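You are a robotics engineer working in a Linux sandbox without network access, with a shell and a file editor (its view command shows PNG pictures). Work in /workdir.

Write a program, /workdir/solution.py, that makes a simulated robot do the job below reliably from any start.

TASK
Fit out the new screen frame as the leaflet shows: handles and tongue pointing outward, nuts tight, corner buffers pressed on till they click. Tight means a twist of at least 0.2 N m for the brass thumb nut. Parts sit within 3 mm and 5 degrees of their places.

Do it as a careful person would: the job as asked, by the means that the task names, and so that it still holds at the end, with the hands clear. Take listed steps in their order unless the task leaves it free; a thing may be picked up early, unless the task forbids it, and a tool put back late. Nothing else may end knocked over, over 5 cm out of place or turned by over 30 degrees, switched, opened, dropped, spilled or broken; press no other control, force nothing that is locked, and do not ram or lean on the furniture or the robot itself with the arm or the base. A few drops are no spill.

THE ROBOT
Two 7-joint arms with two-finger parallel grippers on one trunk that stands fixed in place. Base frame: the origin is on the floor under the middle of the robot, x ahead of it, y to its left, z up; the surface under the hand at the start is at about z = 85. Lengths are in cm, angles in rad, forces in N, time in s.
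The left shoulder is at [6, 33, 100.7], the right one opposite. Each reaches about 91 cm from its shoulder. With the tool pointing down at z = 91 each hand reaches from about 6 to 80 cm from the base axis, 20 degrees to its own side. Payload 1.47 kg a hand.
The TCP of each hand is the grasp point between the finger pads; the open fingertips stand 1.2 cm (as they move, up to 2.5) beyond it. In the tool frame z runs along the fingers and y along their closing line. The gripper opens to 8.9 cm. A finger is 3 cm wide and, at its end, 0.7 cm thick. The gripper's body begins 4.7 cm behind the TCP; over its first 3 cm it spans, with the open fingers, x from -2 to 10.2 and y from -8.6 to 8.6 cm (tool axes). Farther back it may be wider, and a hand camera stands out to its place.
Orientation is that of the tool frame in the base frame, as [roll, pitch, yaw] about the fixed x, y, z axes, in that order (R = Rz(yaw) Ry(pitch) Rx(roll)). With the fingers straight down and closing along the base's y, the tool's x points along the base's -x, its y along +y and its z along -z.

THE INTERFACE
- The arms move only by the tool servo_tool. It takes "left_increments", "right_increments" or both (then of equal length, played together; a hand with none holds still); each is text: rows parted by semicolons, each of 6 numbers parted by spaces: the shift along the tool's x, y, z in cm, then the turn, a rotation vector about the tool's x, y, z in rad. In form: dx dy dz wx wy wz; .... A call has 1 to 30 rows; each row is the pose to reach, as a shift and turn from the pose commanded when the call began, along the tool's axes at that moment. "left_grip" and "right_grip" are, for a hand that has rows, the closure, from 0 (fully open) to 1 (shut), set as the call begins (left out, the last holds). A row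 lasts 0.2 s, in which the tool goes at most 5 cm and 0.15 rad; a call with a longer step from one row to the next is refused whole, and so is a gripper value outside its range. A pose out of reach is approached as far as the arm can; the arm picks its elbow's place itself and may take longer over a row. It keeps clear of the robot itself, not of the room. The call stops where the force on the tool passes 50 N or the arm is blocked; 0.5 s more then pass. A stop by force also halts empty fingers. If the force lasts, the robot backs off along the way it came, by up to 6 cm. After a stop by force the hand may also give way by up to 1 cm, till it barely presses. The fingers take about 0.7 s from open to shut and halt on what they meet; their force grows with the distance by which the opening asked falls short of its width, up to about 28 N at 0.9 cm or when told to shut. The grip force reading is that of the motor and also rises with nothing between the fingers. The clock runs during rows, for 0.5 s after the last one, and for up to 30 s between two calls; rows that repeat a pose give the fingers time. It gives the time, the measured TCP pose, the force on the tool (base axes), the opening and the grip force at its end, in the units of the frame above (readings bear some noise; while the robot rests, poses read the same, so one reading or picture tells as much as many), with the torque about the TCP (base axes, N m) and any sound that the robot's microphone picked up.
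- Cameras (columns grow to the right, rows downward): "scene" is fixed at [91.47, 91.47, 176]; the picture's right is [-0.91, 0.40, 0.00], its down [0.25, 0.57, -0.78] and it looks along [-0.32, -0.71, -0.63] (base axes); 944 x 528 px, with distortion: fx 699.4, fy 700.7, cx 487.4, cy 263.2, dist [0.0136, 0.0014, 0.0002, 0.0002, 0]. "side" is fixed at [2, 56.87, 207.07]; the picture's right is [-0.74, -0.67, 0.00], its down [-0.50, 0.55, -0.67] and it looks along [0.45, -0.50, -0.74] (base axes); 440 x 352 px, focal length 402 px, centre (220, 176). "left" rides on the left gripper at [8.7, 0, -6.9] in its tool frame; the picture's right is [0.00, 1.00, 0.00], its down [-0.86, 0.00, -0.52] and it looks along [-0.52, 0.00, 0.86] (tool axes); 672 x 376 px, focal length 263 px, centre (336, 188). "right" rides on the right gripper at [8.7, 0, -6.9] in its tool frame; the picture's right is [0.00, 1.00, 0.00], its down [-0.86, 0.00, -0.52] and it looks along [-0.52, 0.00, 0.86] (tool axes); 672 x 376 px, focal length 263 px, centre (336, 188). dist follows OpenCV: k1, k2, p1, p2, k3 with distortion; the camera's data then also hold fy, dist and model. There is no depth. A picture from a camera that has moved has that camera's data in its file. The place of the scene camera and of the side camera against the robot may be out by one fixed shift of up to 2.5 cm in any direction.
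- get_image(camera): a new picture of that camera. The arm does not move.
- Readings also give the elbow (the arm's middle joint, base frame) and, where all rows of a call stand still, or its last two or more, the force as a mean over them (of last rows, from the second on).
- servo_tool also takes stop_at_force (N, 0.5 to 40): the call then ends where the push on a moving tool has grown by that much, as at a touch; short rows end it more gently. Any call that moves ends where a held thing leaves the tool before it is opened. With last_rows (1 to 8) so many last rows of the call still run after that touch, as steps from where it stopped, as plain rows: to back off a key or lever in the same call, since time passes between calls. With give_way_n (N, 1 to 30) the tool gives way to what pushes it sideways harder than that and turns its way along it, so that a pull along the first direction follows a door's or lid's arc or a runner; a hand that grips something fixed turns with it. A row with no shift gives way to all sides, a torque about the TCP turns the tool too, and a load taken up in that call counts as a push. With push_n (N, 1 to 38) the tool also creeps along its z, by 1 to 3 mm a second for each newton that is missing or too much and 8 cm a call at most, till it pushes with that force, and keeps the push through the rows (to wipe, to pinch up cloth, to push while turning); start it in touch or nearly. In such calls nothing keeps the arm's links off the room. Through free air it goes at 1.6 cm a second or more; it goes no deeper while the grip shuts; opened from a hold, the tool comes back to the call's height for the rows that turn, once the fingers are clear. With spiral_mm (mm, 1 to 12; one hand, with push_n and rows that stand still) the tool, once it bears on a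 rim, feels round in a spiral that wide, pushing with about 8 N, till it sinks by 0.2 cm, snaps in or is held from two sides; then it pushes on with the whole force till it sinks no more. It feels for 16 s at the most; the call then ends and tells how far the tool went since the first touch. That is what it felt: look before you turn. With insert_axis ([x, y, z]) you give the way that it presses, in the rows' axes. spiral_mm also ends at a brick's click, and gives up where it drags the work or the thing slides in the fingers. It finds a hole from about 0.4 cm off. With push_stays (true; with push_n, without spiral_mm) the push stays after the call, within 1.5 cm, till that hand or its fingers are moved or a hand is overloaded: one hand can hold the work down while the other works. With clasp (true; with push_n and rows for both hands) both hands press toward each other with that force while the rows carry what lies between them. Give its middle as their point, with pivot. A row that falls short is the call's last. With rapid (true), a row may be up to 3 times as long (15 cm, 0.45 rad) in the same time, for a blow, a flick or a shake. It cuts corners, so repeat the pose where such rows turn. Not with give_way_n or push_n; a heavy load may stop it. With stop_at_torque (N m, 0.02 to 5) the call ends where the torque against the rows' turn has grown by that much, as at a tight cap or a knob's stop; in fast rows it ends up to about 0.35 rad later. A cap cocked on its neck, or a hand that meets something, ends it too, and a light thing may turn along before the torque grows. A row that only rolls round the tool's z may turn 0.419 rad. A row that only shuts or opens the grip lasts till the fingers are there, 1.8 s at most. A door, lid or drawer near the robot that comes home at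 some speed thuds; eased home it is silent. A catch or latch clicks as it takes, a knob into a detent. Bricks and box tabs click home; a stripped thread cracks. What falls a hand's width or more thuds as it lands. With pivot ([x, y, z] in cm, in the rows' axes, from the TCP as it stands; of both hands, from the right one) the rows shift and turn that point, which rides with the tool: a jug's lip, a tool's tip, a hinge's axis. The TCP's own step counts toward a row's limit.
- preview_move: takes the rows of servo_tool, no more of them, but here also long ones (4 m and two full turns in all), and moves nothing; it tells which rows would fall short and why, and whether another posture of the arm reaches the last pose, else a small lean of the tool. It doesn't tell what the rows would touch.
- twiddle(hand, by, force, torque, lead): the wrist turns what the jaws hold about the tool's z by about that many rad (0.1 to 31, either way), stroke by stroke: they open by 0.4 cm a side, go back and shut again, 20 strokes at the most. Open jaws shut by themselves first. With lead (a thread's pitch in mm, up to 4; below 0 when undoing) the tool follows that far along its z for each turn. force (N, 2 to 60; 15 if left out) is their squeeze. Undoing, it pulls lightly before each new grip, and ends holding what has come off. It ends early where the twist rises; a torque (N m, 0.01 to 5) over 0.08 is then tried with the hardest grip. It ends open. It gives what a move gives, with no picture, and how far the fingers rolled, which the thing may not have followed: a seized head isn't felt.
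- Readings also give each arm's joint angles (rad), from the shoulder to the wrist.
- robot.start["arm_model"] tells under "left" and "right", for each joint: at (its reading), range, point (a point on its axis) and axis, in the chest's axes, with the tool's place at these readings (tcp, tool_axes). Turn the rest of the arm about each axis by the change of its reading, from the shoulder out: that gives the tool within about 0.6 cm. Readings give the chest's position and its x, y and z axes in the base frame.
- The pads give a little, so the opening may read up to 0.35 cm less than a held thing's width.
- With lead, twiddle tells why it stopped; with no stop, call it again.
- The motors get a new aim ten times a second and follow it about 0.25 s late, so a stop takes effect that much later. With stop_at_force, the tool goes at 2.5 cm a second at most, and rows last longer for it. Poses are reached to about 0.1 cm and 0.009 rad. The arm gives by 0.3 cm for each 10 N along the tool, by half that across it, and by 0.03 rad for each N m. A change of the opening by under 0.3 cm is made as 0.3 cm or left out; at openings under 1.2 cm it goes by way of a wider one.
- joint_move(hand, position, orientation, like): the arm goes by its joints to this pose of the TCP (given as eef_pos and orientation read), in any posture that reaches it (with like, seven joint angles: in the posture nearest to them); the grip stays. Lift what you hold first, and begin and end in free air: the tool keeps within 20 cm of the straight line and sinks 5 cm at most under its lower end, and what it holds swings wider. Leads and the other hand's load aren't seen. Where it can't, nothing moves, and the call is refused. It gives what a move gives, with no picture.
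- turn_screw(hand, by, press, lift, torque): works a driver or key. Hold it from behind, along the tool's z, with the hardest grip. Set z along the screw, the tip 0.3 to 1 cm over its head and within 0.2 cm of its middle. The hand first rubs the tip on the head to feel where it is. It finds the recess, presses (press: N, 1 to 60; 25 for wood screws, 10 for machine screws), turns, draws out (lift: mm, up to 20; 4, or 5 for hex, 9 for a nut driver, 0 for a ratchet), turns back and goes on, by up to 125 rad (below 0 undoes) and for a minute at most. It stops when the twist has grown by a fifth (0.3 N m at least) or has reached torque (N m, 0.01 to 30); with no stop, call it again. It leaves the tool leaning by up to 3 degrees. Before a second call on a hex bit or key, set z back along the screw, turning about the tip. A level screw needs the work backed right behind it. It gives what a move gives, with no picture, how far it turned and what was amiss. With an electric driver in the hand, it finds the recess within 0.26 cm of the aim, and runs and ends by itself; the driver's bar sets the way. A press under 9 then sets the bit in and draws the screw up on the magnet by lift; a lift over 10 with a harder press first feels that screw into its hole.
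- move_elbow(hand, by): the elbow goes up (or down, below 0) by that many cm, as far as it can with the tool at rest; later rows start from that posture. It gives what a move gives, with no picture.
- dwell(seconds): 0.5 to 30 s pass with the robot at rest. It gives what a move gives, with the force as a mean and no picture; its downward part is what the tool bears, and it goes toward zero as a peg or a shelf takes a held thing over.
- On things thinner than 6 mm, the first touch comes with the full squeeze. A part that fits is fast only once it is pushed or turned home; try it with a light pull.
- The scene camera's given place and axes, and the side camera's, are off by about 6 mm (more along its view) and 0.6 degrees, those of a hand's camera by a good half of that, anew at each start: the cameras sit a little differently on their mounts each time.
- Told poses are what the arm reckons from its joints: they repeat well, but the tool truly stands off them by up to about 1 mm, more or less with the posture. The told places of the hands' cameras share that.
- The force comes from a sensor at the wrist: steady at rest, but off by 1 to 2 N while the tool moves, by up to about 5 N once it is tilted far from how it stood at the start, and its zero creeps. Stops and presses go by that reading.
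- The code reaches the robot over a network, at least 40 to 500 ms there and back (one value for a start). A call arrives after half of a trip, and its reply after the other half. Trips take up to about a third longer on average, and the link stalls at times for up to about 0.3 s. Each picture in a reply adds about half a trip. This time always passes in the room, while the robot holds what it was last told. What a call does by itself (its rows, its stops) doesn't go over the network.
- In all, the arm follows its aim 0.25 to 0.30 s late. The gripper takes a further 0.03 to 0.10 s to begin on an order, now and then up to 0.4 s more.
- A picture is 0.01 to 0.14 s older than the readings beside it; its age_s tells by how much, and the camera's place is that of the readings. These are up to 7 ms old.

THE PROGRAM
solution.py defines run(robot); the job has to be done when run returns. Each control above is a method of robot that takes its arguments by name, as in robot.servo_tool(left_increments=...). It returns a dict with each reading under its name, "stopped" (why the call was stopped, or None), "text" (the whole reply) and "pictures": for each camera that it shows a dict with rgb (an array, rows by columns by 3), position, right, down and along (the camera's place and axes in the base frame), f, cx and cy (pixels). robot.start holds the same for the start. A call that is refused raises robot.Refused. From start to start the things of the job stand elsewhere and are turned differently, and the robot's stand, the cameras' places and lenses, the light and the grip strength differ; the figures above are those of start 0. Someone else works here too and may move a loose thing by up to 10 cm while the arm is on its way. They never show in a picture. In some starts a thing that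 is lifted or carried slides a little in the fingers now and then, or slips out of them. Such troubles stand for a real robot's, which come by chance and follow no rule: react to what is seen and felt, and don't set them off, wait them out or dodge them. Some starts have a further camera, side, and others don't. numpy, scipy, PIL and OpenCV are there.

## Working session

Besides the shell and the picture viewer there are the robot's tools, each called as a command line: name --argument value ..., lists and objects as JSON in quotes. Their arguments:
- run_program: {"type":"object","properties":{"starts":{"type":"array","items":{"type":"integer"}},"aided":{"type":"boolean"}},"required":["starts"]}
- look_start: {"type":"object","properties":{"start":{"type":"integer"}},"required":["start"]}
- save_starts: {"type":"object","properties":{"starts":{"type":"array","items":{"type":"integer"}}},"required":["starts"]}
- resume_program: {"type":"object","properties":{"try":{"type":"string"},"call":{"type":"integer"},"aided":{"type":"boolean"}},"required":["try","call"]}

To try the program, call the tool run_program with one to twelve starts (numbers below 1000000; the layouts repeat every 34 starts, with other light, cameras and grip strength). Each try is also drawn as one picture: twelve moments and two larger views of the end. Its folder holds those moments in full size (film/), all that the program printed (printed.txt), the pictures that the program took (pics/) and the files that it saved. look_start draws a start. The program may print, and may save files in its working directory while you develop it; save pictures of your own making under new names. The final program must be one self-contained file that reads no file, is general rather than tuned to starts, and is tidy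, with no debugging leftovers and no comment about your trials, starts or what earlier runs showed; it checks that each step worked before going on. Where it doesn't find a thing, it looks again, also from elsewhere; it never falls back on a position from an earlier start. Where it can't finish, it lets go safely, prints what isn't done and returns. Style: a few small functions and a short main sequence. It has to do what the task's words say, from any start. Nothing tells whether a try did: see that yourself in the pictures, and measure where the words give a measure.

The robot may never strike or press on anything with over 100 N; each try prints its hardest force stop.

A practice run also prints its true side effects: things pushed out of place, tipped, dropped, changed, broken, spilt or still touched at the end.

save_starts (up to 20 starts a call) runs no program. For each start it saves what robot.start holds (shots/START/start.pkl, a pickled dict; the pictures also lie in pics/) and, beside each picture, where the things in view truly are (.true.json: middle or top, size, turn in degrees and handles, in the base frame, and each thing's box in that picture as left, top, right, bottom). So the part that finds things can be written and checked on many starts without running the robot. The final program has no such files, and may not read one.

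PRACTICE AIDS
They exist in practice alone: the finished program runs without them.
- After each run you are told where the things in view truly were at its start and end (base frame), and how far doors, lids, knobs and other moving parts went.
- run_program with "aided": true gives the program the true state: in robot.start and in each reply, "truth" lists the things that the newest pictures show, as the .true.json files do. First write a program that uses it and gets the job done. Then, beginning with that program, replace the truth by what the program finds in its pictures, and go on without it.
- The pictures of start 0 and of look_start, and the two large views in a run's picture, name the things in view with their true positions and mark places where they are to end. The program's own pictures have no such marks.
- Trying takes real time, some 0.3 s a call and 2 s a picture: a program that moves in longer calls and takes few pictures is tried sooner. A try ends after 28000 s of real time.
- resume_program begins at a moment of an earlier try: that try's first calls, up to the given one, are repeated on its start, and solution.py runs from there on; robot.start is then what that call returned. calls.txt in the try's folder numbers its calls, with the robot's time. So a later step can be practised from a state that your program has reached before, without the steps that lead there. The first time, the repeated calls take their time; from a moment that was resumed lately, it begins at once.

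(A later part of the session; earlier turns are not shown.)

```bash
cd /workdir; sed -n '1,125p' runs/017_start12/log.txt | cut -c1-200
```

```text
   0.0 l __init__<__init__        p [ 36.66  13.84 114.75] e  r 0.000 f [0. 0. 0.] mz 0.00 w 8.88 q3 -0.2 q7 -2.5  
   0.0 r __init__<__init__        p [ 34.9  -60.71 115.01] e  r 0.000 f [0. 0. 0.] mz 0.00 w 8.88 q3 -0.1 q7 2.4  
   3.7 l park<find_frame          p [ 39.98  40.   110.95] e [-0.02  0.   -0.05] r 0.006 f [ 0.   0.1 -0.3] mz 0.00 w 8.88 q3 -0.0 q7 -0.0  
   7.2 r park<find_frame          p [ 39.94 -39.98 111.03] e [-0.06  0.02  0.03] r 0.005 f [0.  0.1 0.1] mz -0.01 w 8.88 q3 0.0 q7 -0.0  
  11.1 l look_at<find_frame       p [57.27  5.75 99.08] e [0.04 0.14 0.04] r 0.004 f [ 0.3 -0.3  0.1] mz 0.01 w 0.00 q3 0.4 q7 0.0  
   [v001_l_look_at]
  12.4 l look_at<calibrate        p [62.09  4.02 96.5 ] e [ 0.05  0.09 -0.03] r 0.003 f [ 0.4 -0.3  0.5] mz 0.00 w 0.00 q3 0.3 q7 0.1  
   [v002_l_look_at]
  17.6 l look_at<calibrate        p [63.1  -1.48 97.14] e [0.02 0.08 0.04] r 0.003 f [0.2 0.2 0.6] mz -0.01 w 0.00 q3 -0.1 q7 2.3  
   [v003_l_look_at]
  22.2 l look_at<calibrate        p [65.83  1.98 96.08] e [-0.02  0.02 -0.02] r 0.001 f [0.3 0.  0. ] mz 0.00 w 0.00 q3 0.3 q7 0.1  
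   [v004_l_look_at]
  26.6 l look_at<calibrate        p [67.16  6.25 97.2 ] e [0.03 0.01 0.1 ] r 0.001 f [0. 0. 0.] mz 0.01 w 0.00 q3 0.9 q7 -2.0  
   [v005_l_look_at]
      mount [-0.084  0.122 -0.127  0.002  0.004 -0.003] [67.531  1.092 86.465  0.     0.    -0.001] 4
  31.8 l park<use                 p [ 43.44  35.79 109.52] e [-0.08  0.02 -0.02] r 0.002 f [-0.3  0.  -0.2] mz 0.02 w 0.00 q3 0.6 q7 -0.5  
  33.1 l park<use                 p [ 39.97  40.   111.04] e [-0.03  0.    0.04] r 0.004 f [-0.1  0.6 -0.2] mz 0.01 w 0.00 q3 0.6 q7 -0.3  
  34.8 l park<use                 p [ 40.06  40.03 110.96] e [ 0.06  0.03 -0.04] r 0.002 f [-0.2  0.3  0.2] mz 0.01 w 0.00 q3 -0.0 q7 -0.0  
  39.1 r look_at<calibrate        p [62.03 -2.01 96.67] e [-0.09 -0.02  0.14] r 0.002 f [-0.2  0.3  0.2] mz -0.02 w 0.00 q3 0.3 q7 0.1  
   [v006_r_look_at]
  44.3 r look_at<calibrate        p [67.2  -4.18 97.11] e [-0.07 -0.02  0.01] r 0.005 f [-0.2  0.  -0.3] mz -0.01 w 0.00 q3 0.8 q7 -2.1  
   [v007_r_look_at]
  48.8 r look_at<calibrate        p [65.91  0.03 96.15] e [ 0.04 -0.05  0.05] r 0.003 f [ 0.1 -0.2 -0.3] mz 0.01 w 0.00 q3 0.3 q7 0.1  
   [v008_r_look_at]
  53.2 r look_at<calibrate        p [63.01  3.56 97.18] e [-0.01  0.04  0.08] r 0.004 f [ 0.   0.2 -0.4] mz 0.00 w 0.00 q3 -0.2 q7 2.3  
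   [v009_r_look_at]
      mount [ 0.214  0.04   0.349 -0.004  0.    -0.001] [67.455  1.053 86.556  0.     0.     0.002] 4
  57.5 r park<use                 p [ 39.98 -40.07 111.05] e [-0.02 -0.07  0.05] r 0.003 f [ 0.1 -0.1 -0.1] mz -0.02 w 0.00 q3 -0.6 q7 0.3  
  59.3 r park<use                 p [ 39.95 -40.   110.98] e [-0.05  0.   -0.02] r 0.002 f [ 0.1  0.2 -0.1] mz -0.01 w 0.00 q3 -0.0 q7 0.0  
  62.1 l look_at<search           p [ 59.41  27.23 104.99] e [0.02 0.08 0.  ] r 0.004 f [-0.1 -0.3  0.5] mz 0.01 w 0.00 q3 0.2 q7 -0.0  
   [v010_l_look_at]
      locate handle q 0.82 [73.98 24.3  87.09] d [-0.33  0.22  0.83] [ 0.008 -0.009 -0.002] truth [74.0, 22.2, 87.6] yaw -90.0 tilt 0
      locate handle q 0.75 [73.92 34.58 87.29] d [-0.39 -0.01  1.03] [-0.     0.026 -0.   ] truth [74.0, 32.5, 87.6] yaw -90.0 tilt 0
      locate buffer q 1.00 [60.95 34.74 85.9 ] d [ 0.13 -0.11 -0.36] [ 0.004  0.002 -0.   ] truth [61.0, 34.5, 87.8] yaw -90.0 tilt 0
  67.1 l park<use                 p [ 40.09  39.97 110.99] e [ 0.09 -0.03 -0.01] r 0.003 f [ 0.2 -0.3  0. ] mz 0.00 w 0.00 q3 -0.0 q7 0.0  
  68.0 l park<use                 p [ 40.08  39.99 110.99] e [ 0.08 -0.01 -0.01] r 0.005 f [ 0.  -0.2  0.1] mz 0.00 w 0.00 q3 -0.0 q7 0.0  
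  70.2 r look_at<search           p [ 59.52 -25.25 104.94] e [-0.02  0.09  0.05] r 0.006 f [0.1 0.5 0.2] mz -0.02 w 0.00 q3 0.2 q7 -0.0  
   [v011_r_look_at]
      locate tongue q 0.98 [ 78.1  -24.96  86.19] d [ 0.33 -0.03 -0.17] [ 0.037  0.034 -0.019] truth [75.8, -25.0, 86.8] yaw 180.0 tilt 0
      locate nut q 1.00 [ 67.02 -24.95  86.11] d [-0.    0.   -0.25] [-0.    -0.004  0.   ] truth [67.0, -25.0, 87.0] yaw -90.0 tilt 0
      locate nut q 0.91 [ 67.01 -30.99  86.22] d [-0.02 -0.04 -0.14] [ 0.    -0.001 -0.   ] truth [67.0, -31.0, 87.0] yaw -90.0 tilt 0
      locate nut q 0.96 [ 66.96 -18.93  86.28] d [-0.04  0.02 -0.07] [ 0. -0. -0.] truth [67.0, -19.0, 87.0] yaw -90.0 tilt 0
      locate buffer q 1.00 [ 61.01 -24.96  86.69] d [-0.01  0.    0.34] [-0.001  0.012  0.   ] truth [61.0, -25.0, 87.8] yaw -90.0 tilt 0
      locate buffer q 1.00 [ 60.94 -18.95  86.37] d [-0.06  0.01  0.01] [-0. -0.  0.] truth [61.0, -19.0, 87.8] yaw -90.0 tilt 0
      locate buffer q 1.00 [ 60.95 -31.01  86.22] d [-0.08 -0.05 -0.13] [0.003 0.    0.   ] truth [61.0, -31.0, 87.8] yaw -90.0 tilt 0
== plan handle left cost 5.3 lean 0 [73.9 34.6 87.3] tw -0.0 -> [67.4 12.4 88.8] tw -2.8 cpu 0.1
  73.7 r park<use                 p [ 39.96 -39.93 110.99] e [-0.04  0.07 -0.01] r 0.010 f [0.  0.4 0. ] mz -0.01 w 0.00 q3 -0.0 q7 0.0  
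  74.5 r park<use                 p [ 40.   -40.02 111.  ] e [ 0.   -0.02  0.  ] r 0.004 f [-0.1  0.3 -0.2] mz -0.02 w 0.00 q3 -0.0 q7 0.0  
  78.2 l grasp<install            p [73.98 34.56 95.43] e [0.05 0.05 0.11] r 0.005 f [0.1 0.1 0.3] mz 0.00 w 4.77 q3 0.1 q7 0.0  
   [v012_l_grasp]
      locate handle q 0.99 [74.05 34.62 87.16] d [ 0.12  0.04 -0.14] [0.003 0.003 0.   ] truth [74.0, 32.5, 87.6] yaw -90.0 tilt 0
  82.5 l grasp<install            p [74.04 34.59 89.75] e [ 0.03 -0.02  0.03] r 0.004 f [0.4 0.2 0.5] mz 0.01 w 4.77 q3 0.1 q7 0.0  
   [v013_l_grasp]
      locate handle q 0.93 [73.97 34.6  87.06] d [-0.04 -0.02 -0.  ] [-0.003  0.008  0.002] truth [74.0, 32.5, 87.6] yaw -90.0 tilt 0
  83.8 l grip<grasp               p [74.02 34.6  89.73] e [ 0.01 -0.01  0.01] r 0.004 f [0.3 0.2 0.4] mz 0.02 w 3.20 q3 0.1 q7 0.0  
  85.3 l carry<fit_part           p [73.99 34.59 95.28] e [-0.02 -0.02 -0.04] r 0.004 f [ 0.4 -0.2 -0.4] mz -0.01 w 3.20 q3 0.1 q7 0.0  
  90.2 l carry<fit_part           p [67.99 14.29 95.28] e [-0.01  0.   -0.04] r 0.005 f [ 0.2  0.  -0.1] mz 0.00 w 3.20 q3 0.6 q7 -2.4  
  91.2 l carry<fit_part           p [67.44 12.36 95.36] e [0.01 0.01 0.04] r 0.004 f [ 0.3  0.  -0.2] mz 0.00 w 3.20 q3 0.6 q7 -2.6  
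   [v014_l_align]
      locate handle q 0.89 [67.54 12.3  92.64] d [ 0.09 -0.06 -0.06] [-0.013  0.002 -0.002] truth [67.4, 14.3, 93.2] yaw 90.0 tilt 0
      frame 13 [67.518  1.033 86.426 -0.003] d [-0.013 -0.059 -0.04  -0.002]
  92.4 l lower<seat_plate         p [67.49 12.41 94.86] e [0.01 0.03 0.04] r 0.005 f [0.  0.1 0.2] mz 0.01 w 3.20 q3 0.6 q7 -2.6  
  96.2 l lower<seat_plate         p [67.56 12.32 91.34] e [ 0.08 -0.06  0.33] r 0.007 f [-1.   0.1  3.8] mz 0.01 w 3.20 q3 0.6 q7 -2.6  
  97.7 l grip<release             p [67.55 12.33 91.34] e [ 0.07 -0.05  0.33] r 0.009 f [0.  0.  0.5] mz 0.00 w 4.80 q3 0.6 q7 -2.6  
  99.2 l release<fit_part         p [67.49 12.32 95.62] e [ 0.01 -0.06 -0.01] r 0.004 f [0.  0.2 0.3] mz -0.01 w 4.80 q3 0.7 q7 -2.6  
   [v015_l_fit_part]
      frame 14 [67.535  1.043 86.423 -0.002] d [ 0.018  0.01  -0.002  0.   ]
      locate handle q 0.90 [67.57 12.29 88.67] d [ 0.01 -0.05  0.05] [-0.002  0.019  0.   ] truth [67.5, 14.3, 89.2] yaw 90.0 tilt 0
== plan handle left cost 3.1 lean 30 [74.  24.3 87.1] tw 0.1 -> [ 67.5 -10.3  88.6] tw 0.6 cpu 0.1
 104.3 l grasp<install            p [71.58 21.68 95.68] e [0.02 0.   0.  ] r 0.003 f [ 0.5 -0.2  0.7] mz 0.00 w 4.80 q3 0.2 q7 -0.4  
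 106.2 l grasp<install            p [72.73 24.29 95.71] e [ 0.   -0.04  0.02] r 0.004 f [-0.1 -0.8  0.9] mz 0.06 w 4.80 q3 0.1 q7 0.3  
   [v016_l_grasp]
      locate handle q 0.90 [74.01 24.37 87.17] d [0.03 0.07 0.08] [0.005 0.043 0.   ] truth [74.0, 22.2, 87.6] yaw -90.0 tilt 0
 109.8 l grasp<install            p [72.8  24.29 90.09] e [ 0.02 -0.05 -0.02] r 0.005 f [ 0.4 -0.3  0.9] mz 0.03 w 4.80 q3 0.0 q7 0.3  
   [v017_l_grasp]
      locate handle q 0.94 [74.   24.35 87.07] d [-0.    0.    0.04] [-0.     0.015 -0.001] truth [74.0, 22.2, 87.6] yaw -90.0 tilt 0
 111.3 l grip<grasp               p [72.8  24.3  90.11] e [ 0.02 -0.04  0.  ] r 0.005 f [ 0.2 -0.3  0.9] mz 0.04 w 3.20 q3 0.0 q7 0.3  
 112.7 l carry<fit_part           p [72.83 24.31 95.7 ] e [ 0.05 -0.03 -0.  ] r 0.005 f [0.4 0.1 0.3] mz -0.01 w 3.20 q3 0.1 q7 0.3  
 115.7 l carry<fit_part           p [ 66.24 -10.24  95.6 ] e [-0.02  0.02 -0.1 ] r 0.003 f [ 0.1 -0.1  0.2] mz 0.00 w 3.20 q3 -0.0 q7 0.9  
   [v018_l_align]
      locate handle q 0.92 [ 67.48 -10.28  92.64] d [ 0.01 -0.03  0.11] [-0.005  0.019 -0.001] truth [67.4, -12.4, 93.2] yaw -90.0 tilt 0
      frame 13 [67.591  1.098 86.52  -0.001] d [0.073 0.065 0.094 0.002]
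 117.0 l lower<seat_plate         p [ 66.39 -10.11  95.18] e [ 0.05  0.02 -0.02] r 0.005 f [0.1 0.  0. ] mz 0.00 w 3.20 q3 -0.0 q7 0.9  
 120.7 l lower<seat_plate         p [ 66.38 -10.16  91.73] e [ 0.04 -0.03  0.25] r 0.005 f [ 0.2 -0.2  3.5] mz 0.01 w 3.20 q3 -0.0 q7 1.0  
 121.7 l grip<release             p [ 66.39 -10.14  91.5 ] e [ 0.05 -0.01  0.02] r 0.002 f [ 0.3 -0.1  0.6] mz 0.01 w 4.80 q3 -0.0 q7 1.0  
 123.0 l release<fit_part         p [ 66.32 -10.14  95.64] e [-0.02 -0.01 -0.08] r 0.004 f [ 0.1 -0.1  0.3] mz 0.00 w 4.80 q3 -0.0 q7 0.9  
   [v019_l_fit_part]
      frame 12 [67.555  1.11  86.515 -0.001] d [-0.037  0.012 -0.005 -0.   ]
      locate handle q 0.90 [ 67.6  -10.12  88.81] d [0.06 0.07 0.09] [ 0.024  0.036 -0.001] truth [67.5, -12.3, 89.2] yaw -90.0 tilt 0
== plan tongue right cost 3.2 lean 20 [ 78.1 -25.   86.2] tw -0.1 -> [58.3  1.1 88.7] tw -0.6 cpu 0.1
 127.6 l park<use                 p [ 40.01  40.   111.03] e [0.01 0.   0.03] r 0.004 f [ 0.3 -0.2  0.1] mz 0.01 w 4.80 q3 -0.3 q7 0.1  
 128.9 l park<use                 p [ 39.97  40.01 110.94] e [-0.03  0.01 -0.06] r 0.001 f [ 0.  -0.1  0.4] mz 0.00 w 4.80 q3 -0.0 q7 -0.0  
 132.3 r grasp<install            p [ 77.48 -24.87  94.85] e [-0.02 -0.   -0.05] r 0.003 f [ 0.  -0.2  0. ] mz 0.01 w 8.88 q3 0.1 q7 0.3  
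   [v020_r_grasp]
      locate tongue q 1.00 [ 77.97 -24.93  86.36] d [-0.13  0.03  0.17] [-0.038 -0.041  0.018] truth [75.8, -25.0, 86.8] yaw 180.0 tilt 0
 136.1 r grasp<install            p [ 77.45 -24.91  88.53] e [0.01 0.02 0.01] r 0.004 f [-0.1  0.3  0.3] mz -0.02 w 8.88 q3 0.1 q7 0.2  
   [v021_r_grasp]
      locate tongue q 0.97 [ 77.97 -24.95  86.34] d [ 0.   -0.02 -0.01] [ 0.002 -0.005  0.003] truth [75.8, -25.0, 86.8] yaw 180.0 tilt 0
 138.2 r grip<grasp               p [ 77.45 -24.95  88.55] e [ 0.01 -0.02  0.03] r 0.004 f [-0.5 -0.3  0.7] mz -0.04 w 8.00 q3 0.1 q7 0.2  
 140.0 r carry<fit_part           p [ 77.43 -24.93  94.86] e [-0.01  0.   -0.06] r 0.004 f [ 0.   0.  -2.4] mz 0.00 w 8.00 q3 0.1 q7 0.2  
 142.8 r carry<fit_part           p [57.67  1.13 94.95] e [-0.09  0.02  0.03] r 0.006 f [-0.1  0.1 -2.6] mz -0.01 w 8.00 q3 0.2 q7 0.9  
   [v022_r_align]
      locate tongue q 0.95 [58.19  1.15 92.75] d [-0.01  0.02 -0.04] [-0.002 -0.011  0.001] truth [56.1, 1.1, 93.2] yaw -180.0 tilt 0
      frame 15 [67.476  1.075 86.552  0.003] d [ 0.021  0.023 -0.004  0.001]
 144.0 r lower<seat_plate         p [57.71  1.05 94.44] e [-0.02  0.04  0.02] r 0.005 f [-0.2 -0.1 -2.7] mz 0.01 w 8.00 q3 0.2 q7 0.9  
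 147.4 r lower<seat_plate         p [57.68  1.04 91.8 ] e [-0.05  0.03  1.18] r 0.005 f [-0.3 -0.1 -2.5] mz 0.03 w 8.00 q3 0.2 q7 0.9 stopped in row 14 (right hand): the force on the tool changed by a
 165.2 r lower<seat_plate         p [57.59  0.89 90.81] e  r 0.000 f [0.  2.8 5.1] mz 0.10 w 8.00 q3 0.1 q7 0.9  {'the right tool went since the first touch': [-0.12, -0.19, -0.14]}
 167.1 r grip<release             p [57.59  0.89 90.82] e [0.   0.   0.01] r 0.001 f [-0.1  0.1  0.2] mz -0.01 w 8.88 q3 0.1 q7 0.9  
 168.6 r release<fit_part         p [57.53  0.53 95.21] e [-0.06 -0.36 -0.54] r 0.007 f [-0.1 -0.2  0. ] mz 0.00 w 8.88 q3 0.2 q7 0.9  
   [v023_r_fit_part]
      frame 13 [67.358  0.966 86.537  0.003] d [-0.118 -0.109 -0.015 -0.   ]
      locate tongue q 0.92 [58.05  0.88 88.72] d [-0.01 -0.06 -0.01] [ 0.031 -0.021  0.007] truth [55.9, 0.9, 89.2] yaw 180.0 tilt 0
== plan nut right cost 2.4 lean 0 [ 67.  -31.   86.2] tw -0.0 -> [ 67.5 -10.2  90. ] tw -0.1 cpu 0.2
 171.7 r grasp<install            p [ 66.81 -31.42  95.05] e [-0.2  -0.43 -0.59] r 0.008 f [0.1 0.5 0.2] mz 0.00 w 4.24 q3 0.0 q7 0.0  
   [v024_r_grasp]
      locate nut q 1.00 [ 66.82 -30.98  86.17] d [-0.19  0.01 -0.05] [ 0.002 -0.003  0.   ] truth [67.0, -31.0, 87.0] yaw -90.0 tilt 0
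 175.4 r grasp<install            p [ 66.74 -31.45  88.67] e [-0.17 -0.45 -0.57] r 0.011 f [ 0.1 -0.2  0.1] mz 0.00 w 4.24 q3 0.0 q7 0.0  
#### Trying again: the fingers met something
 176.5 r grip<release             p [ 66.75 -31.48  88.68] e [-0.16 -0.48 -0.56] r 0.007 f [0.  0.2 0.2] mz 0.01 w 5.25 q3 0.0 q7 0.0  
 178.1 r release<recover          p [ 66.75 -31.45  95.22] e [-0.16 -0.45 -0.53] r 0.007 f [ 0.2 -0.1  0. ] mz -0.01 w 5.25 q3 0.0 q7 0.0  
 179.9 r look_at<search           p [ 59.49 -25.68 104.48] e [-0.09 -0.33 -0.5 ] r 0.006 f [0.1 0.3 0.4] mz -0.02 w 0.00 q3 0.1 q7 -0.0  
   [v025_r_look_at]
      locate nut q 1.00 [ 66.97 -24.99  86.08] d [ 0.17 -0.06 -0.27] [ 0.    -0.003  0.   ] truth [67.0, -25.0, 87.0] yaw -90.0 tilt 0
      locate nut q 0.98 [ 66.97 -31.05  86.11] d [ 0.15 -0.12 -0.24] [-0.001 -0.001 -0.   ] truth [67.0, -31.0, 87.0] yaw -90.0 tilt 0
== plan nut right cost 2.4 lean 0 [ 67.  -31.   86.1] tw -0.0 -> [ 67.5 -10.2  90. ] tw -0.1 cpu 0.2
```

```bash
cd /workdir; awk '/== plan nut/{c++} c==1' runs/017_start13/log.txt | cut -c1-190; echo ....; awk '/== plan buffer/{c++} c>=1&&c<=3' runs/017_start13/log.txt | cut -c1-210
```

```text
== plan nut right cost 2.7 lean 0 [ 67.1 -31.   86. ] tw -0.0 -> [ 67.6 -10.2  89.8] tw -0.1 cpu 0.1
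 197.1 r grasp<install            p [ 67.05 -30.99  95.42] e [-0.02  0.06 -0.04] r 0.006 f [-0.4  1.1  0.2] mz 0.01 w 4.20 q3 0.0 q7 0.0  
   [v024_r_grasp]
      locate nut q 0.98 [ 66.91 -31.    85.98] d [-0.16  0.04 -0.04] [ 0.    -0.002 -0.   ] truth [67.0, -31.0, 87.0] yaw -90.0 tilt 0
 201.6 r grasp<install            p [ 67.   -31.02  88.99] e [-0.01 -0.02 -0.07] r 0.005 f [0.1 0.3 0.1] mz 0.02 w 4.20 q3 0.0 q7 0.0  
   [v025_r_grasp]
      locate nut q 0.98 [ 66.99 -31.03  86.15] d [-0.03 -0.03 -0.02] [-0.002 -0.005 -0.   ] truth [67.0, -31.0, 87.0] yaw -90.0 tilt 0
 203.7 r grip<grasp               p [ 67.02 -31.01  89.03] e [ 0.01 -0.01 -0.03] r 0.004 f [-0.1  0.4  0.1] mz 0.02 w 2.67 q3 0.0 q7 0.0  
 205.8 r carry<fit_part           p [ 67.   -30.98  95.42] e [-0.01  0.02 -0.04] r 0.005 f [-0.2  0.1 -0.7] mz 0.02 w 2.67 q3 0.0 q7 0.0  
 208.1 r carry<fit_part           p [ 67.6  -10.19  95.43] e [ 0.04  0.04 -0.03] r 0.000 f [-0.2  0.5 -0.7] mz 0.01 w 2.67 q3 0.1 q7 0.1  
   [v026_r_align]
      locate nut q 0.93 [ 67.54 -10.3   92.56] d [-0.06 -0.11  0.02] [-0.004 -0.003  0.   ] truth [67.6, -10.3, 93.4] yaw -75.0 tilt 1
      frame 20 [67.453  0.987 86.376  0.009] d [-0.045 -0.087  0.003  0.003]
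 210.1 r lower<screw_nut          p [ 67.61 -10.22  94.92] e [ 0.04  0.02 -0.04] r 0.000 f [-0.4  0.2 -0.6] mz 0.01 w 2.67 q3 0.1 q7 0.1  
 213.1 r lower<screw_nut          p [ 67.59 -10.28  93.23] e [ 0.02 -0.04  0.86] r 0.000 f [ 0.  -0.1  0.3] mz 0.01 w 2.67 q3 0.1 q7 0.1 stopped in row 10 (right hand): the force on the tool
 215.7 r roll<screw_nut           p [ 67.48 -10.36  93.19] e [ 0.    0.02 -0.  ] r 0.001 f [-0.5 -0.7  0. ] mz 0.04 w 2.67 q3 -0.3 q7 2.2  
 216.9 r screw_nut<fit_part       p [ 67.48 -10.36  93.19] e [ 0.    0.02 -0.2 ] r 0.003 f [ 0.5  0.2 -3.7] mz -0.02 w 2.67 q3 -0.3 q7 2.2  
 218.2 r screw_nut<fit_part       p [ 67.48 -10.36  93.19] e [ 0.    0.02 -0.  ] r 0.003 f [-0.9 -0.3 -1.7] mz -0.02 w 2.67 q3 -0.3 q7 2.2  
 219.6 r grip<screw_nut           p [ 67.48 -10.35  93.2 ] e [0.   0.03 0.01] r 0.003 f [-0.1  0.2 -0.2] mz 0.01 w 3.81 q3 -0.3 q7 2.2  
 223.0 r roll<screw_nut           p [ 67.4  -10.23  93.17] e [-0.04  0.03 -0.02] r 0.003 f [0.1 0.3 0.2] mz 0.02 w 3.81 q3 0.5 q7 -2.1  
 224.5 r grip<screw_nut           p [ 67.41 -10.23  93.2 ] e [-0.03  0.03  0.01] r 0.005 f [-0.2  0.4  0.2] mz 0.01 w 2.67 q3 0.5 q7 -2.1  
 228.1 r roll<screw_nut           p [ 67.45 -10.38  93.13] e [-0.03 -0.    0.01] r 0.005 f [ 0.  -0.2  0.2] mz -0.01 w 2.67 q3 -0.3 q7 2.2  
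 229.5 r grip<screw_nut           p [ 67.45 -10.38  93.13] e [-0.03 -0.    0.01] r 0.003 f [-0.5 -0.1  0.1] mz 0.02 w 3.81 q3 -0.3 q7 2.2  
 232.9 r roll<screw_nut           p [ 67.48 -10.24  93.11] e [ 0.04  0.02 -0.01] r 0.002 f [0.  0.2 0. ] mz 0.01 w 3.81 q3 0.5 q7 -2.1  
 234.9 r grip<screw_nut           p [ 67.46 -10.24  93.14] e [0.02 0.02 0.02] r 0.004 f [-0.9 -0.5  0.4] mz -0.01 w 2.61 q3 0.5 q7 -2.1  
 238.3 r roll<screw_nut           p [ 67.48 -10.35  93.05] e [0.   0.03 0.  ] r 0.003 f [-0.6  0.   0.2] mz 0.01 w 2.49 q3 -0.3 q7 2.2  
 239.9 r grip<screw_nut           p [ 67.48 -10.35  93.06] e [0.   0.03 0.01] r 0.003 f [0.  0.1 0.1] mz 0.02 w 3.84 q3 -0.3 q7 2.2  
 243.5 r roll<screw_nut           p [ 67.43 -10.24  93.06] e [-0.01  0.02  0.01] r 0.003 f [-0.3  0.  -0.2] mz 0.02 w 3.84 q3 0.5 q7 -2.1  
 244.9 r grip<screw_nut           p [ 67.42 -10.24  93.04] e [-0.02  0.02 -0.01] r 0.003 f [-0.1  0.4  0.2] mz 0.03 w 2.61 q3 0.5 q7 -2.1  
 248.3 r roll<screw_nut           p [ 67.46 -10.39  92.96] e [-0.02 -0.01 -0.02] r 0.010 f [-2.5 -2.9  0.3] mz 0.05 w 2.49 q3 -0.3 q7 2.2  
 249.7 r grip<screw_nut           p [ 67.49 -10.32  92.94] e [ 0.01  0.06 -0.04] r 0.002 f [-0.2  0.  -0.1] mz 0.01 w 3.84 q3 -0.3 q7 2.2  
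 253.4 r roll<screw_nut           p [ 67.44 -10.29  92.92] e [ 0.   -0.03 -0.06] r 0.003 f [-0.2 -0.1 -0.1] mz 0.02 w 3.84 q3 0.5 q7 -2.1  
 255.0 r grip<screw_nut           p [ 67.39 -10.24  92.99] e [-0.05  0.02  0.01] r 0.002 f [-0.1  0.5  0.2] mz 0.02 w 2.61 q3 0.5 q7 -2.1  
 258.5 r roll<screw_nut           p [ 67.44 -10.41  92.92] e [-0.04 -0.03  0.02] r 0.006 f [-2.7 -2.8  0.7] mz 0.04 w 2.52 q3 -0.3 q7 2.2  
 259.9 r grip<screw_nut           p [ 67.51 -10.32  92.9 ] e [ 0.03  0.06 -0.  ] r 0.003 f [-0.3  0.  -0.3] mz 0.01 w 3.84 q3 -0.3 q7 2.2  
 263.4 r roll<screw_nut           p [ 67.43 -10.21  92.9 ] e [-0.01  0.05 -0.  ] r 0.002 f [-0.2  0.5  0.5] mz 0.01 w 3.84 q3 0.5 q7 -2.1  
 264.8 r grip<screw_nut           p [ 67.45 -10.28  92.86] e [ 0.01 -0.02 -0.04] r 0.001 f [0.1 0.5 0.2] mz 0.03 w 2.61 q3 0.5 q7 -2.1  
 268.2 r roll<screw_nut           p [ 67.47 -10.38  92.8 ] e [-0.01 -0.   -0.03] r 0.008 f [-3.2 -2.4  0.8] mz 0.03 w 2.52 q3 -0.3 q7 2.2  
 269.6 r grip<screw_nut           p [ 67.48 -10.33  92.8 ] e [ 0.    0.05 -0.03] r 0.002 f [-0.4  0.   0.1] mz 0.02 w 3.84 q3 -0.3 q7 2.2  
 273.0 r roll<screw_nut           p [ 67.42 -10.22  92.79] e [-0.02  0.04 -0.04] r 0.003 f [0.2 0.  0.3] mz 0.02 w 3.84 q3 0.5 q7 -2.1  
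 274.5 r grip<screw_nut           p [ 67.42 -10.23  92.8 ] e [-0.02  0.03 -0.03] r 0.003 f [-1.1 -0.6  0.3] mz 0.04 w 2.61 q3 0.5 q7 -2.1  
 277.9 r roll<screw_nut           p [ 67.48 -10.35  92.71] e [ 0.    0.03 -0.05] r 0.001 f [-1.2 -0.6  0.4] mz 0.01 w 2.52 q3 -0.3 q7 2.2  
 279.7 r grip<screw_nut           p [ 67.48 -10.35  92.71] e [ 0.    0.03 -0.05] r 0.002 f [-0.2  0.   0. ] mz 0.01 w 3.84 q3 -0.3 q7 2.2  
 283.4 r roll<screw_nut           p [ 67.46 -10.25  92.77] e [0.02 0.01 0.01] r 0.003 f [-0.2 -0.1 -0.1] mz 0.02 w 3.84 q3 0.5 q7 -2.1  
 284.8 r grip<screw_nut           p [ 67.42 -10.24  92.75] e [-0.02  0.02 -0.01] r 0.002 f [-0.9 -0.2  0. ] mz 0.04 w 2.61 q3 0.5 q7 -2.1  
 288.2 r roll<screw_nut           p [ 67.45 -10.42  92.65] e [-0.03 -0.04 -0.03] r 0.005 f [-2.2 -3.2  0.5] mz 0.04 w 2.49 q3 -0.3 q7 2.2  
 289.6 r grip<screw_nut           p [ 67.48 -10.28  92.69] e [0.   0.1  0.01] r 0.003 f [-0.2  0.1 -0.4] mz 0.02 w 3.84 q3 -0.3 q7 2.2  
 293.0 r roll<screw_nut           p [ 67.38 -10.24  92.71] e [-0.06  0.02  0.03] r 0.003 f [-0.1 -0.2 -0.1] mz 0.02 w 3.84 q3 0.5 q7 -2.1  
 294.4 r grip<screw_nut           p [ 67.38 -10.23  92.72] e [-0.06  0.03  0.04] r 0.002 f [-0.2  0.   0.2] mz 0.04 w 2.61 q3 0.5 q7 -2.1  
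 297.2 r roll<screw_nut           p [ 67.57 -10.32  92.66] e [0.09 0.06 0.05] r 1.592 f [-0.5  0.3  0.2] mz -0.15 w 2.49 q3 -0.0 q7 0.7 stopped in row 10 (right hand): the torque grew by the
 298.6 r grip<screw_nut           p [ 67.57 -10.32  92.66] e [0. 0. 0.] r 0.012 f [ 0.1 -0.1  0.2] mz 0.01 w 3.84 q3 -0.0 q7 0.7  
 300.4 r roll<screw_nut           p [ 67.59 -10.27  92.63] e [ 0.06 -0.05 -0.03] r 0.016 f [-0.4 -0.5  0.1] mz 0.02 w 3.84 q3 0.2 q7 -0.7  
 312.4 r screw_nut<fit_part       p [ 67.57 -10.18  92.67] e  r 0.000 f [-0.1 -0.1 -0.3] mz 0.01 w 3.84 q3 0.2 q7 -0.6 the twist at the wrist rose to the torque asked for {'fingers rolled': 
 314.1 r grip<release             p [ 67.57 -10.18  92.67] e [0. 0. 0.] r 0.000 f [-0.3 -0.2 -0.2] mz 0.02 w 4.23 q3 0.2 q7 -0.6  
 315.5 r release<fit_part         p [ 67.53 -10.2   95.55] e [-0.04 -0.02 -0.03] r 0.000 f [-0.1 -0.4 -0.6] mz 0.02 w 4.23 q3 0.2 q7 -0.6  
   [v027_r_fit_part]
      frame 11 [67.458  1.016 86.393  0.008] d [ 0.005  0.029  0.016 -0.001]
      locate nut q 1.00 [ 67.5  -10.4   89.66] d [-0.04 -0.12 -0.14] [ 0.005 -0.005  0.   ] truth [67.5, -10.3, 90.6] yaw -100.0 tilt 0
....
== plan buffer left cost 1.9 lean 20 [60.9 34.7 85.9] tw -0.0 -> [76.8 12.4 88.6] tw 0.0 cpu 0.2
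 592.9 l grasp<install            p [60.08 34.63 96.42] e [-0.01 -0.03 -0.  ] r 0.003 f [ 0.  -0.7  0.3] mz 0.04 w 4.05 q3 0.0 q7 -0.0  
   [v038_l_grasp]
      locate buffer q 1.00 [60.88 34.5  86.03] d [-0.06 -0.17  0.11] [-0.002 -0.003 -0.   ] truth [61.0, 34.5, 87.8] yaw -90.0 tilt 0
 597.4 l grasp<install            p [59.99 34.47 90.07] e [-0.06 -0.03  0.05] r 0.004 f [-0.1 -0.4  0.4] mz 0.03 w 4.05 q3 0.0 q7 -0.0  
   [v039_l_grasp]
      locate buffer q 1.00 [60.92 34.52 86.24] d [0.01 0.03 0.08] [ 0.    -0.005 -0.   ] truth [61.0, 34.5, 87.8] yaw -90.0 tilt 0
 599.7 l grip<grasp               p [60.01 34.51 90.01] e [-0.04  0.01 -0.01] r 0.003 f [-0.3 -0.7  0.1] mz 0.03 w 2.28 q3 0.0 q7 -0.0  
 601.6 l carry<fit_part           p [60.   34.48 96.43] e [-0.05 -0.02  0.01] r 0.003 f [-0.1 -0.8  0.1] mz 0.03 w 2.28 q3 0.0 q7 -0.0  
 605.0 l carry<fit_part           p [76.05 12.68 96.56] e [0.04 0.08 0.14] r 0.002 f [-0.1 -1.1  0. ] mz 0.06 w 2.28 q3 0.1 q7 0.1  
   [v040_l_align]
      locate buffer q 1.00 [76.9  12.47 92.55] d [ 0.03  0.01 -0.15] [-0.001 -0.003 -0.   ] truth [77.0, 12.4, 94.3] yaw -105.0 tilt 0
      frame 14 [67.53   0.956 86.346  0.003] d [-0.058 -0.086 -0.02  -0.002]
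 607.7 l lower<press_buffer       p [75.91 12.51 95.9 ] e [ 0.01  0.09 -0.02] r 0.002 f [-0.3 -0.7  0. ] mz 0.04 w 2.28 q3 0.1 q7 0.1  
 612.0 l lower<press_buffer       p [75.91 12.53 92.34] e [0.01 0.11 0.22] r 0.004 f [-1.2  1.2  3.4] mz 0.02 w 2.37 q3 0.1 q7 0.1  {'heard': 'snap'}
 613.1 l press_buffer<fit_part    p [75.91 12.54 92.34] e [0.   0.01 0.  ] r 0.002 f [-0.2 -0.4  1.6] mz 0.04 w 2.37 q3 0.1 q7 0.1  
 614.6 l grip<release             p [75.91 12.54 92.33] e [ 0.    0.01 -0.01] r 0.002 f [ 0.2 -0.8  0.3] mz 0.04 w 3.93 q3 0.1 q7 0.1  
 616.2 l release<fit_part         p [75.9  12.57 95.49] e [-0.01  0.04 -0.06] r 0.002 f [-0.2 -0.6  0.4] mz 0.04 w 3.93 q3 0.1 q7 0.1  
   [v041_l_fit_part]
      frame 12 [67.518  0.97  86.345  0.003] d [-0.012  0.014 -0.001  0.   ]
      locate buffer q 1.00 [76.73 12.34 88.41] d [-0.05  0.04 -0.14] [-0.003 -0.006 -0.   ] truth [76.8, 12.2, 90.2] yaw -105.0 tilt 0
== plan buffer right cost 2.1 lean 20 [ 61.  -19.   86.2] tw 0.0 -> [ 76.9 -10.3  88.5] tw -0.0 cpu 0.2
 621.3 l park<use                 p [ 39.87  39.98 110.94] e [-0.13 -0.02 -0.06] r 0.004 f [-0.1 -0.8  0.5] mz 0.01 w 3.93 q3 -0.1 q7 0.0  
 622.6 l park<use                 p [ 40.    40.02 111.05] e [0.   0.02 0.05] r 0.002 f [-0.1 -0.7  0.1] mz 0.01 w 3.93 q3 -0.0 q7 0.0  
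 626.5 r grasp<install            p [ 60.16 -19.43  96.44] e [ 0.01 -0.19  0.02] r 0.003 f [-0.5 -1.  -0.6] mz 0.07 w 3.93 q3 0.2 q7 -0.0  
   [v042_r_grasp]
      locate buffer q 1.00 [ 60.99 -19.03  86.18] d [ 0.01 -0.02 -0.06] [-0.001 -0.004 -0.   ] truth [61.0, -19.0, 87.8] yaw -90.0 tilt 0
 631.8 r grasp<install            p [ 60.14 -19.29  90.06] e [-0.01 -0.03  0.04] r 0.001 f [-0.6 -0.7 -0.6] mz 0.06 w 3.93 q3 0.2 q7 0.0  
   [v043_r_grasp]
      locate buffer q 1.00 [ 61.   -19.01  86.18] d [0.01 0.03 0.01] [-0.006 -0.008  0.   ] truth [61.0, -19.0, 87.8] yaw -90.0 tilt 0
 634.2 r grip<grasp               p [ 60.14 -19.29  90.08] e [-0.01 -0.03  0.06] r 0.002 f [-0.7 -0.5  0.3] mz 0.06 w 2.28 q3 0.2 q7 0.0  
 636.1 r carry<fit_part           p [ 60.12 -19.28  96.51] e [-0.03 -0.02  0.09] r 0.001 f [-0.3 -0.4 -0.9] mz 0.03 w 2.28 q3 0.2 q7 -0.0  
 638.5 r carry<fit_part           p [ 76.1  -10.54  96.41] e [ 0.06 -0.   -0.01] r 0.003 f [-0.2 -1.2 -0.9] mz 0.09 w 2.28 q3 0.2 q7 0.1  
   [v044_r_align]
      locate buffer q 1.00 [ 76.93 -10.43  92.44] d [-0.   -0.12 -0.11] [-0.004 -0.008 -0.   ] truth [77.0, -10.4, 94.2] yaw -90.0 tilt 1
      frame 14 [67.43   0.896 86.353  0.005] d [-0.1   -0.108 -0.012 -0.002]
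 640.4 r lower<press_buffer       p [ 75.92 -10.52  96.06] e [ 0.02 -0.06  0.14] r 0.003 f [-0.6 -0.7 -0.6] mz 0.05 w 2.28 q3 0.2 q7 0.1  
 644.4 r lower<press_buffer       p [ 75.94 -10.53  92.58] e [ 0.04 -0.07  0.35] r 0.005 f [-0.9 -0.7  2.6] mz 0.05 w 2.37 q3 0.2 q7 0.1  
 646.0 r press_buffer<fit_part    p [ 75.98 -10.52  92.57] e [-0.08 -0.02  0.72] r 0.000 f [-4.7 -1.5  6.6] mz 0.04 w 2.37 q3 0.2 q7 0.1  
 647.4 r press_buffer<fit_part    p [ 76.03 -10.51  92.57] e [-0.07 -0.02  0.95] r 0.004 f [-8.8 -3.4 10. ] mz 0.05 w 2.37 q3 0.2 q7 0.1  
 648.8 r press_buffer<fit_part    p [ 76.05 -10.5   92.55] e [-0.09 -0.02  1.15] r 0.006 f [-9.9 -3.5 12. ] mz 0.03 w 2.37 q3 0.2 q7 0.1  
 649.9 r press_buffer<fit_part    p [ 76.01 -10.53  92.61] e [0.07 0.   0.03] r 0.003 f [ 0.7  0.  -0.4] mz 0.06 w 2.37 q3 0.2 q7 0.1  
#### Trying again: the buffer has not clicked
 651.4 r grip<release             p [ 75.91 -10.6   92.59] e [-0.03 -0.07  0.01] r 0.003 f [-0.3 -0.6 -0.6] mz 0.05 w 3.33 q3 0.2 q7 0.1  
 652.8 r release<recover          p [ 75.96 -10.61  95.62] e [ 0.02 -0.08  0.07] r 0.003 f [-0.3 -0.5 -1.1] mz 0.03 w 3.33 q3 0.2 q7 0.1  
 655.4 r look_at<search           p [ 59.54 -25.57 104.86] e [-0.05 -0.08  0.08] r 0.007 f [-0.5 -0.7 -0.6] mz 0.07 w 0.00 q3 0.1 q7 -0.0  
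   [v045_r_look_at]
      locate buffer q 1.00 [77.18 -9.92 88.03] d [-0.8  -0.88  1.88] [-0.011  0.01   0.   ] truth [76.9, -10.4, 90.3] yaw -90.0 tilt 0
== plan buffer right cost 2.5 lean 30 [ 61.  -31.1  86.1] tw -0.0 -> [ 76.8 -10.4  88.6] tw 0.5 cpu 0.2
 658.2 r grasp<install            p [ 59.77 -31.11  96.46] e [-0.01 -0.03 -0.  ] r 0.002 f [-0.6 -1.2 -0.5] mz 0.11 w 3.87 q3 0.1 q7 0.1  
   [v046_r_grasp]
      locate buffer q 1.00 [ 61.03 -31.02  86.17] d [0.   0.05 0.06] [-0.003 -0.004 -0.   ] truth [61.0, -31.0, 87.8] yaw -90.0 tilt 0
 662.8 r grasp<install            p [ 59.81 -31.02  90.09] e [ 0.05 -0.    0.03] r 0.004 f [-0.7 -1.  -0.6] mz 0.10 w 3.87 q3 0.1 q7 0.1  
   [v047_r_grasp]
      locate buffer q 1.00 [ 61.   -31.03  86.17] d [-0.02 -0.01  0.01] [ 0.   -0.01 -0.  ] truth [61.0, -31.0, 87.8] yaw -90.0 tilt 0
 665.2 r grip<grasp               p [ 59.8  -31.03  90.1 ] e [ 0.04 -0.01  0.04] r 0.004 f [-0.8 -1.  -0.6] mz 0.10 w 2.28 q3 0.1 q7 0.1  
 667.2 r carry<fit_part           p [ 59.77 -31.03  96.48] e [ 0.01 -0.01  0.02] r 0.004 f [-0.5 -1.1 -0.9] mz 0.11 w 2.28 q3 0.1 q7 0.1  
 670.0 r carry<fit_part           p [ 75.94 -11.3   96.56] e [ 0.03 -0.06  0.1 ] r 0.005 f [-0.4  0.3 -0.6] mz -0.03 w 2.28 q3 0.3 q7 -0.6  
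   [v048_r_align]
      locate buffer q 0.92 [ 76.89 -10.37  92.74] d [0.08 0.02 0.09] [ 0.002 -0.011 -0.   ] truth [76.8, -10.5, 94.2] yaw -45.0 tilt 0
      frame 20 [67.461  0.887 86.337  0.005] d [ 0.031 -0.009 -0.016 -0.   ]
 671.9 r lower<press_buffer       p [ 75.81 -11.3   96.  ] e [-0.03 -0.06  0.04] r 0.003 f [-0.5 -0.2 -0.9] mz 0.02 w 2.28 q3 0.3 q7 -0.6  
 674.2 r lower<press_buffer       p [ 75.85 -11.27  95.8 ] e [ 0.01 -0.03  3.84] r 0.009 f [0.  0.5 0.9] mz 0.01 w 2.28 q3 0.3 q7 -0.6 stopped in row 7 (right hand): the force on the tool changed by as much as 
 691.8 r lower<press_buffer       p [ 75.72 -11.46  95.69] e  r 0.000 f [1.6 1.7 6.6] mz 0.01 w 2.28 q3 0.3 q7 -0.7  {'the right tool went since the first touch': [-0.17, -0.2, -0.08]}
#### Trying again: it does not go on
 693.1 r carry<put_down           p [ 75.59 -11.59  95.74] e [-0.13 -0.13 -0.6 ] r 0.011 f [0.9 1.  1.8] mz 0.02 w 2.28 q3 0.3 q7 -0.7  
 695.9 r carry<put_down           p [50.62 -7.02 95.93] e [-0.25 -0.22 -0.44] r 0.011 f [-0.3 -0.7 -1. ] mz 0.06 w 2.28 q3 0.4 q7 -0.1  
 700.2 r put_down<recover         p [50.64 -7.02 90.05] e [-0.23 -0.22  0.38] r 0.011 f [-0.4 -0.4 -0.8] mz 0.04 w 2.28 q3 0.4 q7 -0.0 stopped in row 17 (right hand): the force on the tool changed by as much as
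 701.6 r grip<release             p [50.64 -7.01 90.05] e [0.   0.01 0.  ] r 0.000 f [-0.3 -0.5 -0.7] mz 0.06 w 3.93 q3 0.4 q7 -0.0  
 703.5 r release<put_down         p [50.61 -7.04 95.55] e [-0.03 -0.02  0.01] r 0.000 f [-0.6 -0.6 -0.9] mz 0.04 w 3.93 q3 0.4 q7 -0.1  
```

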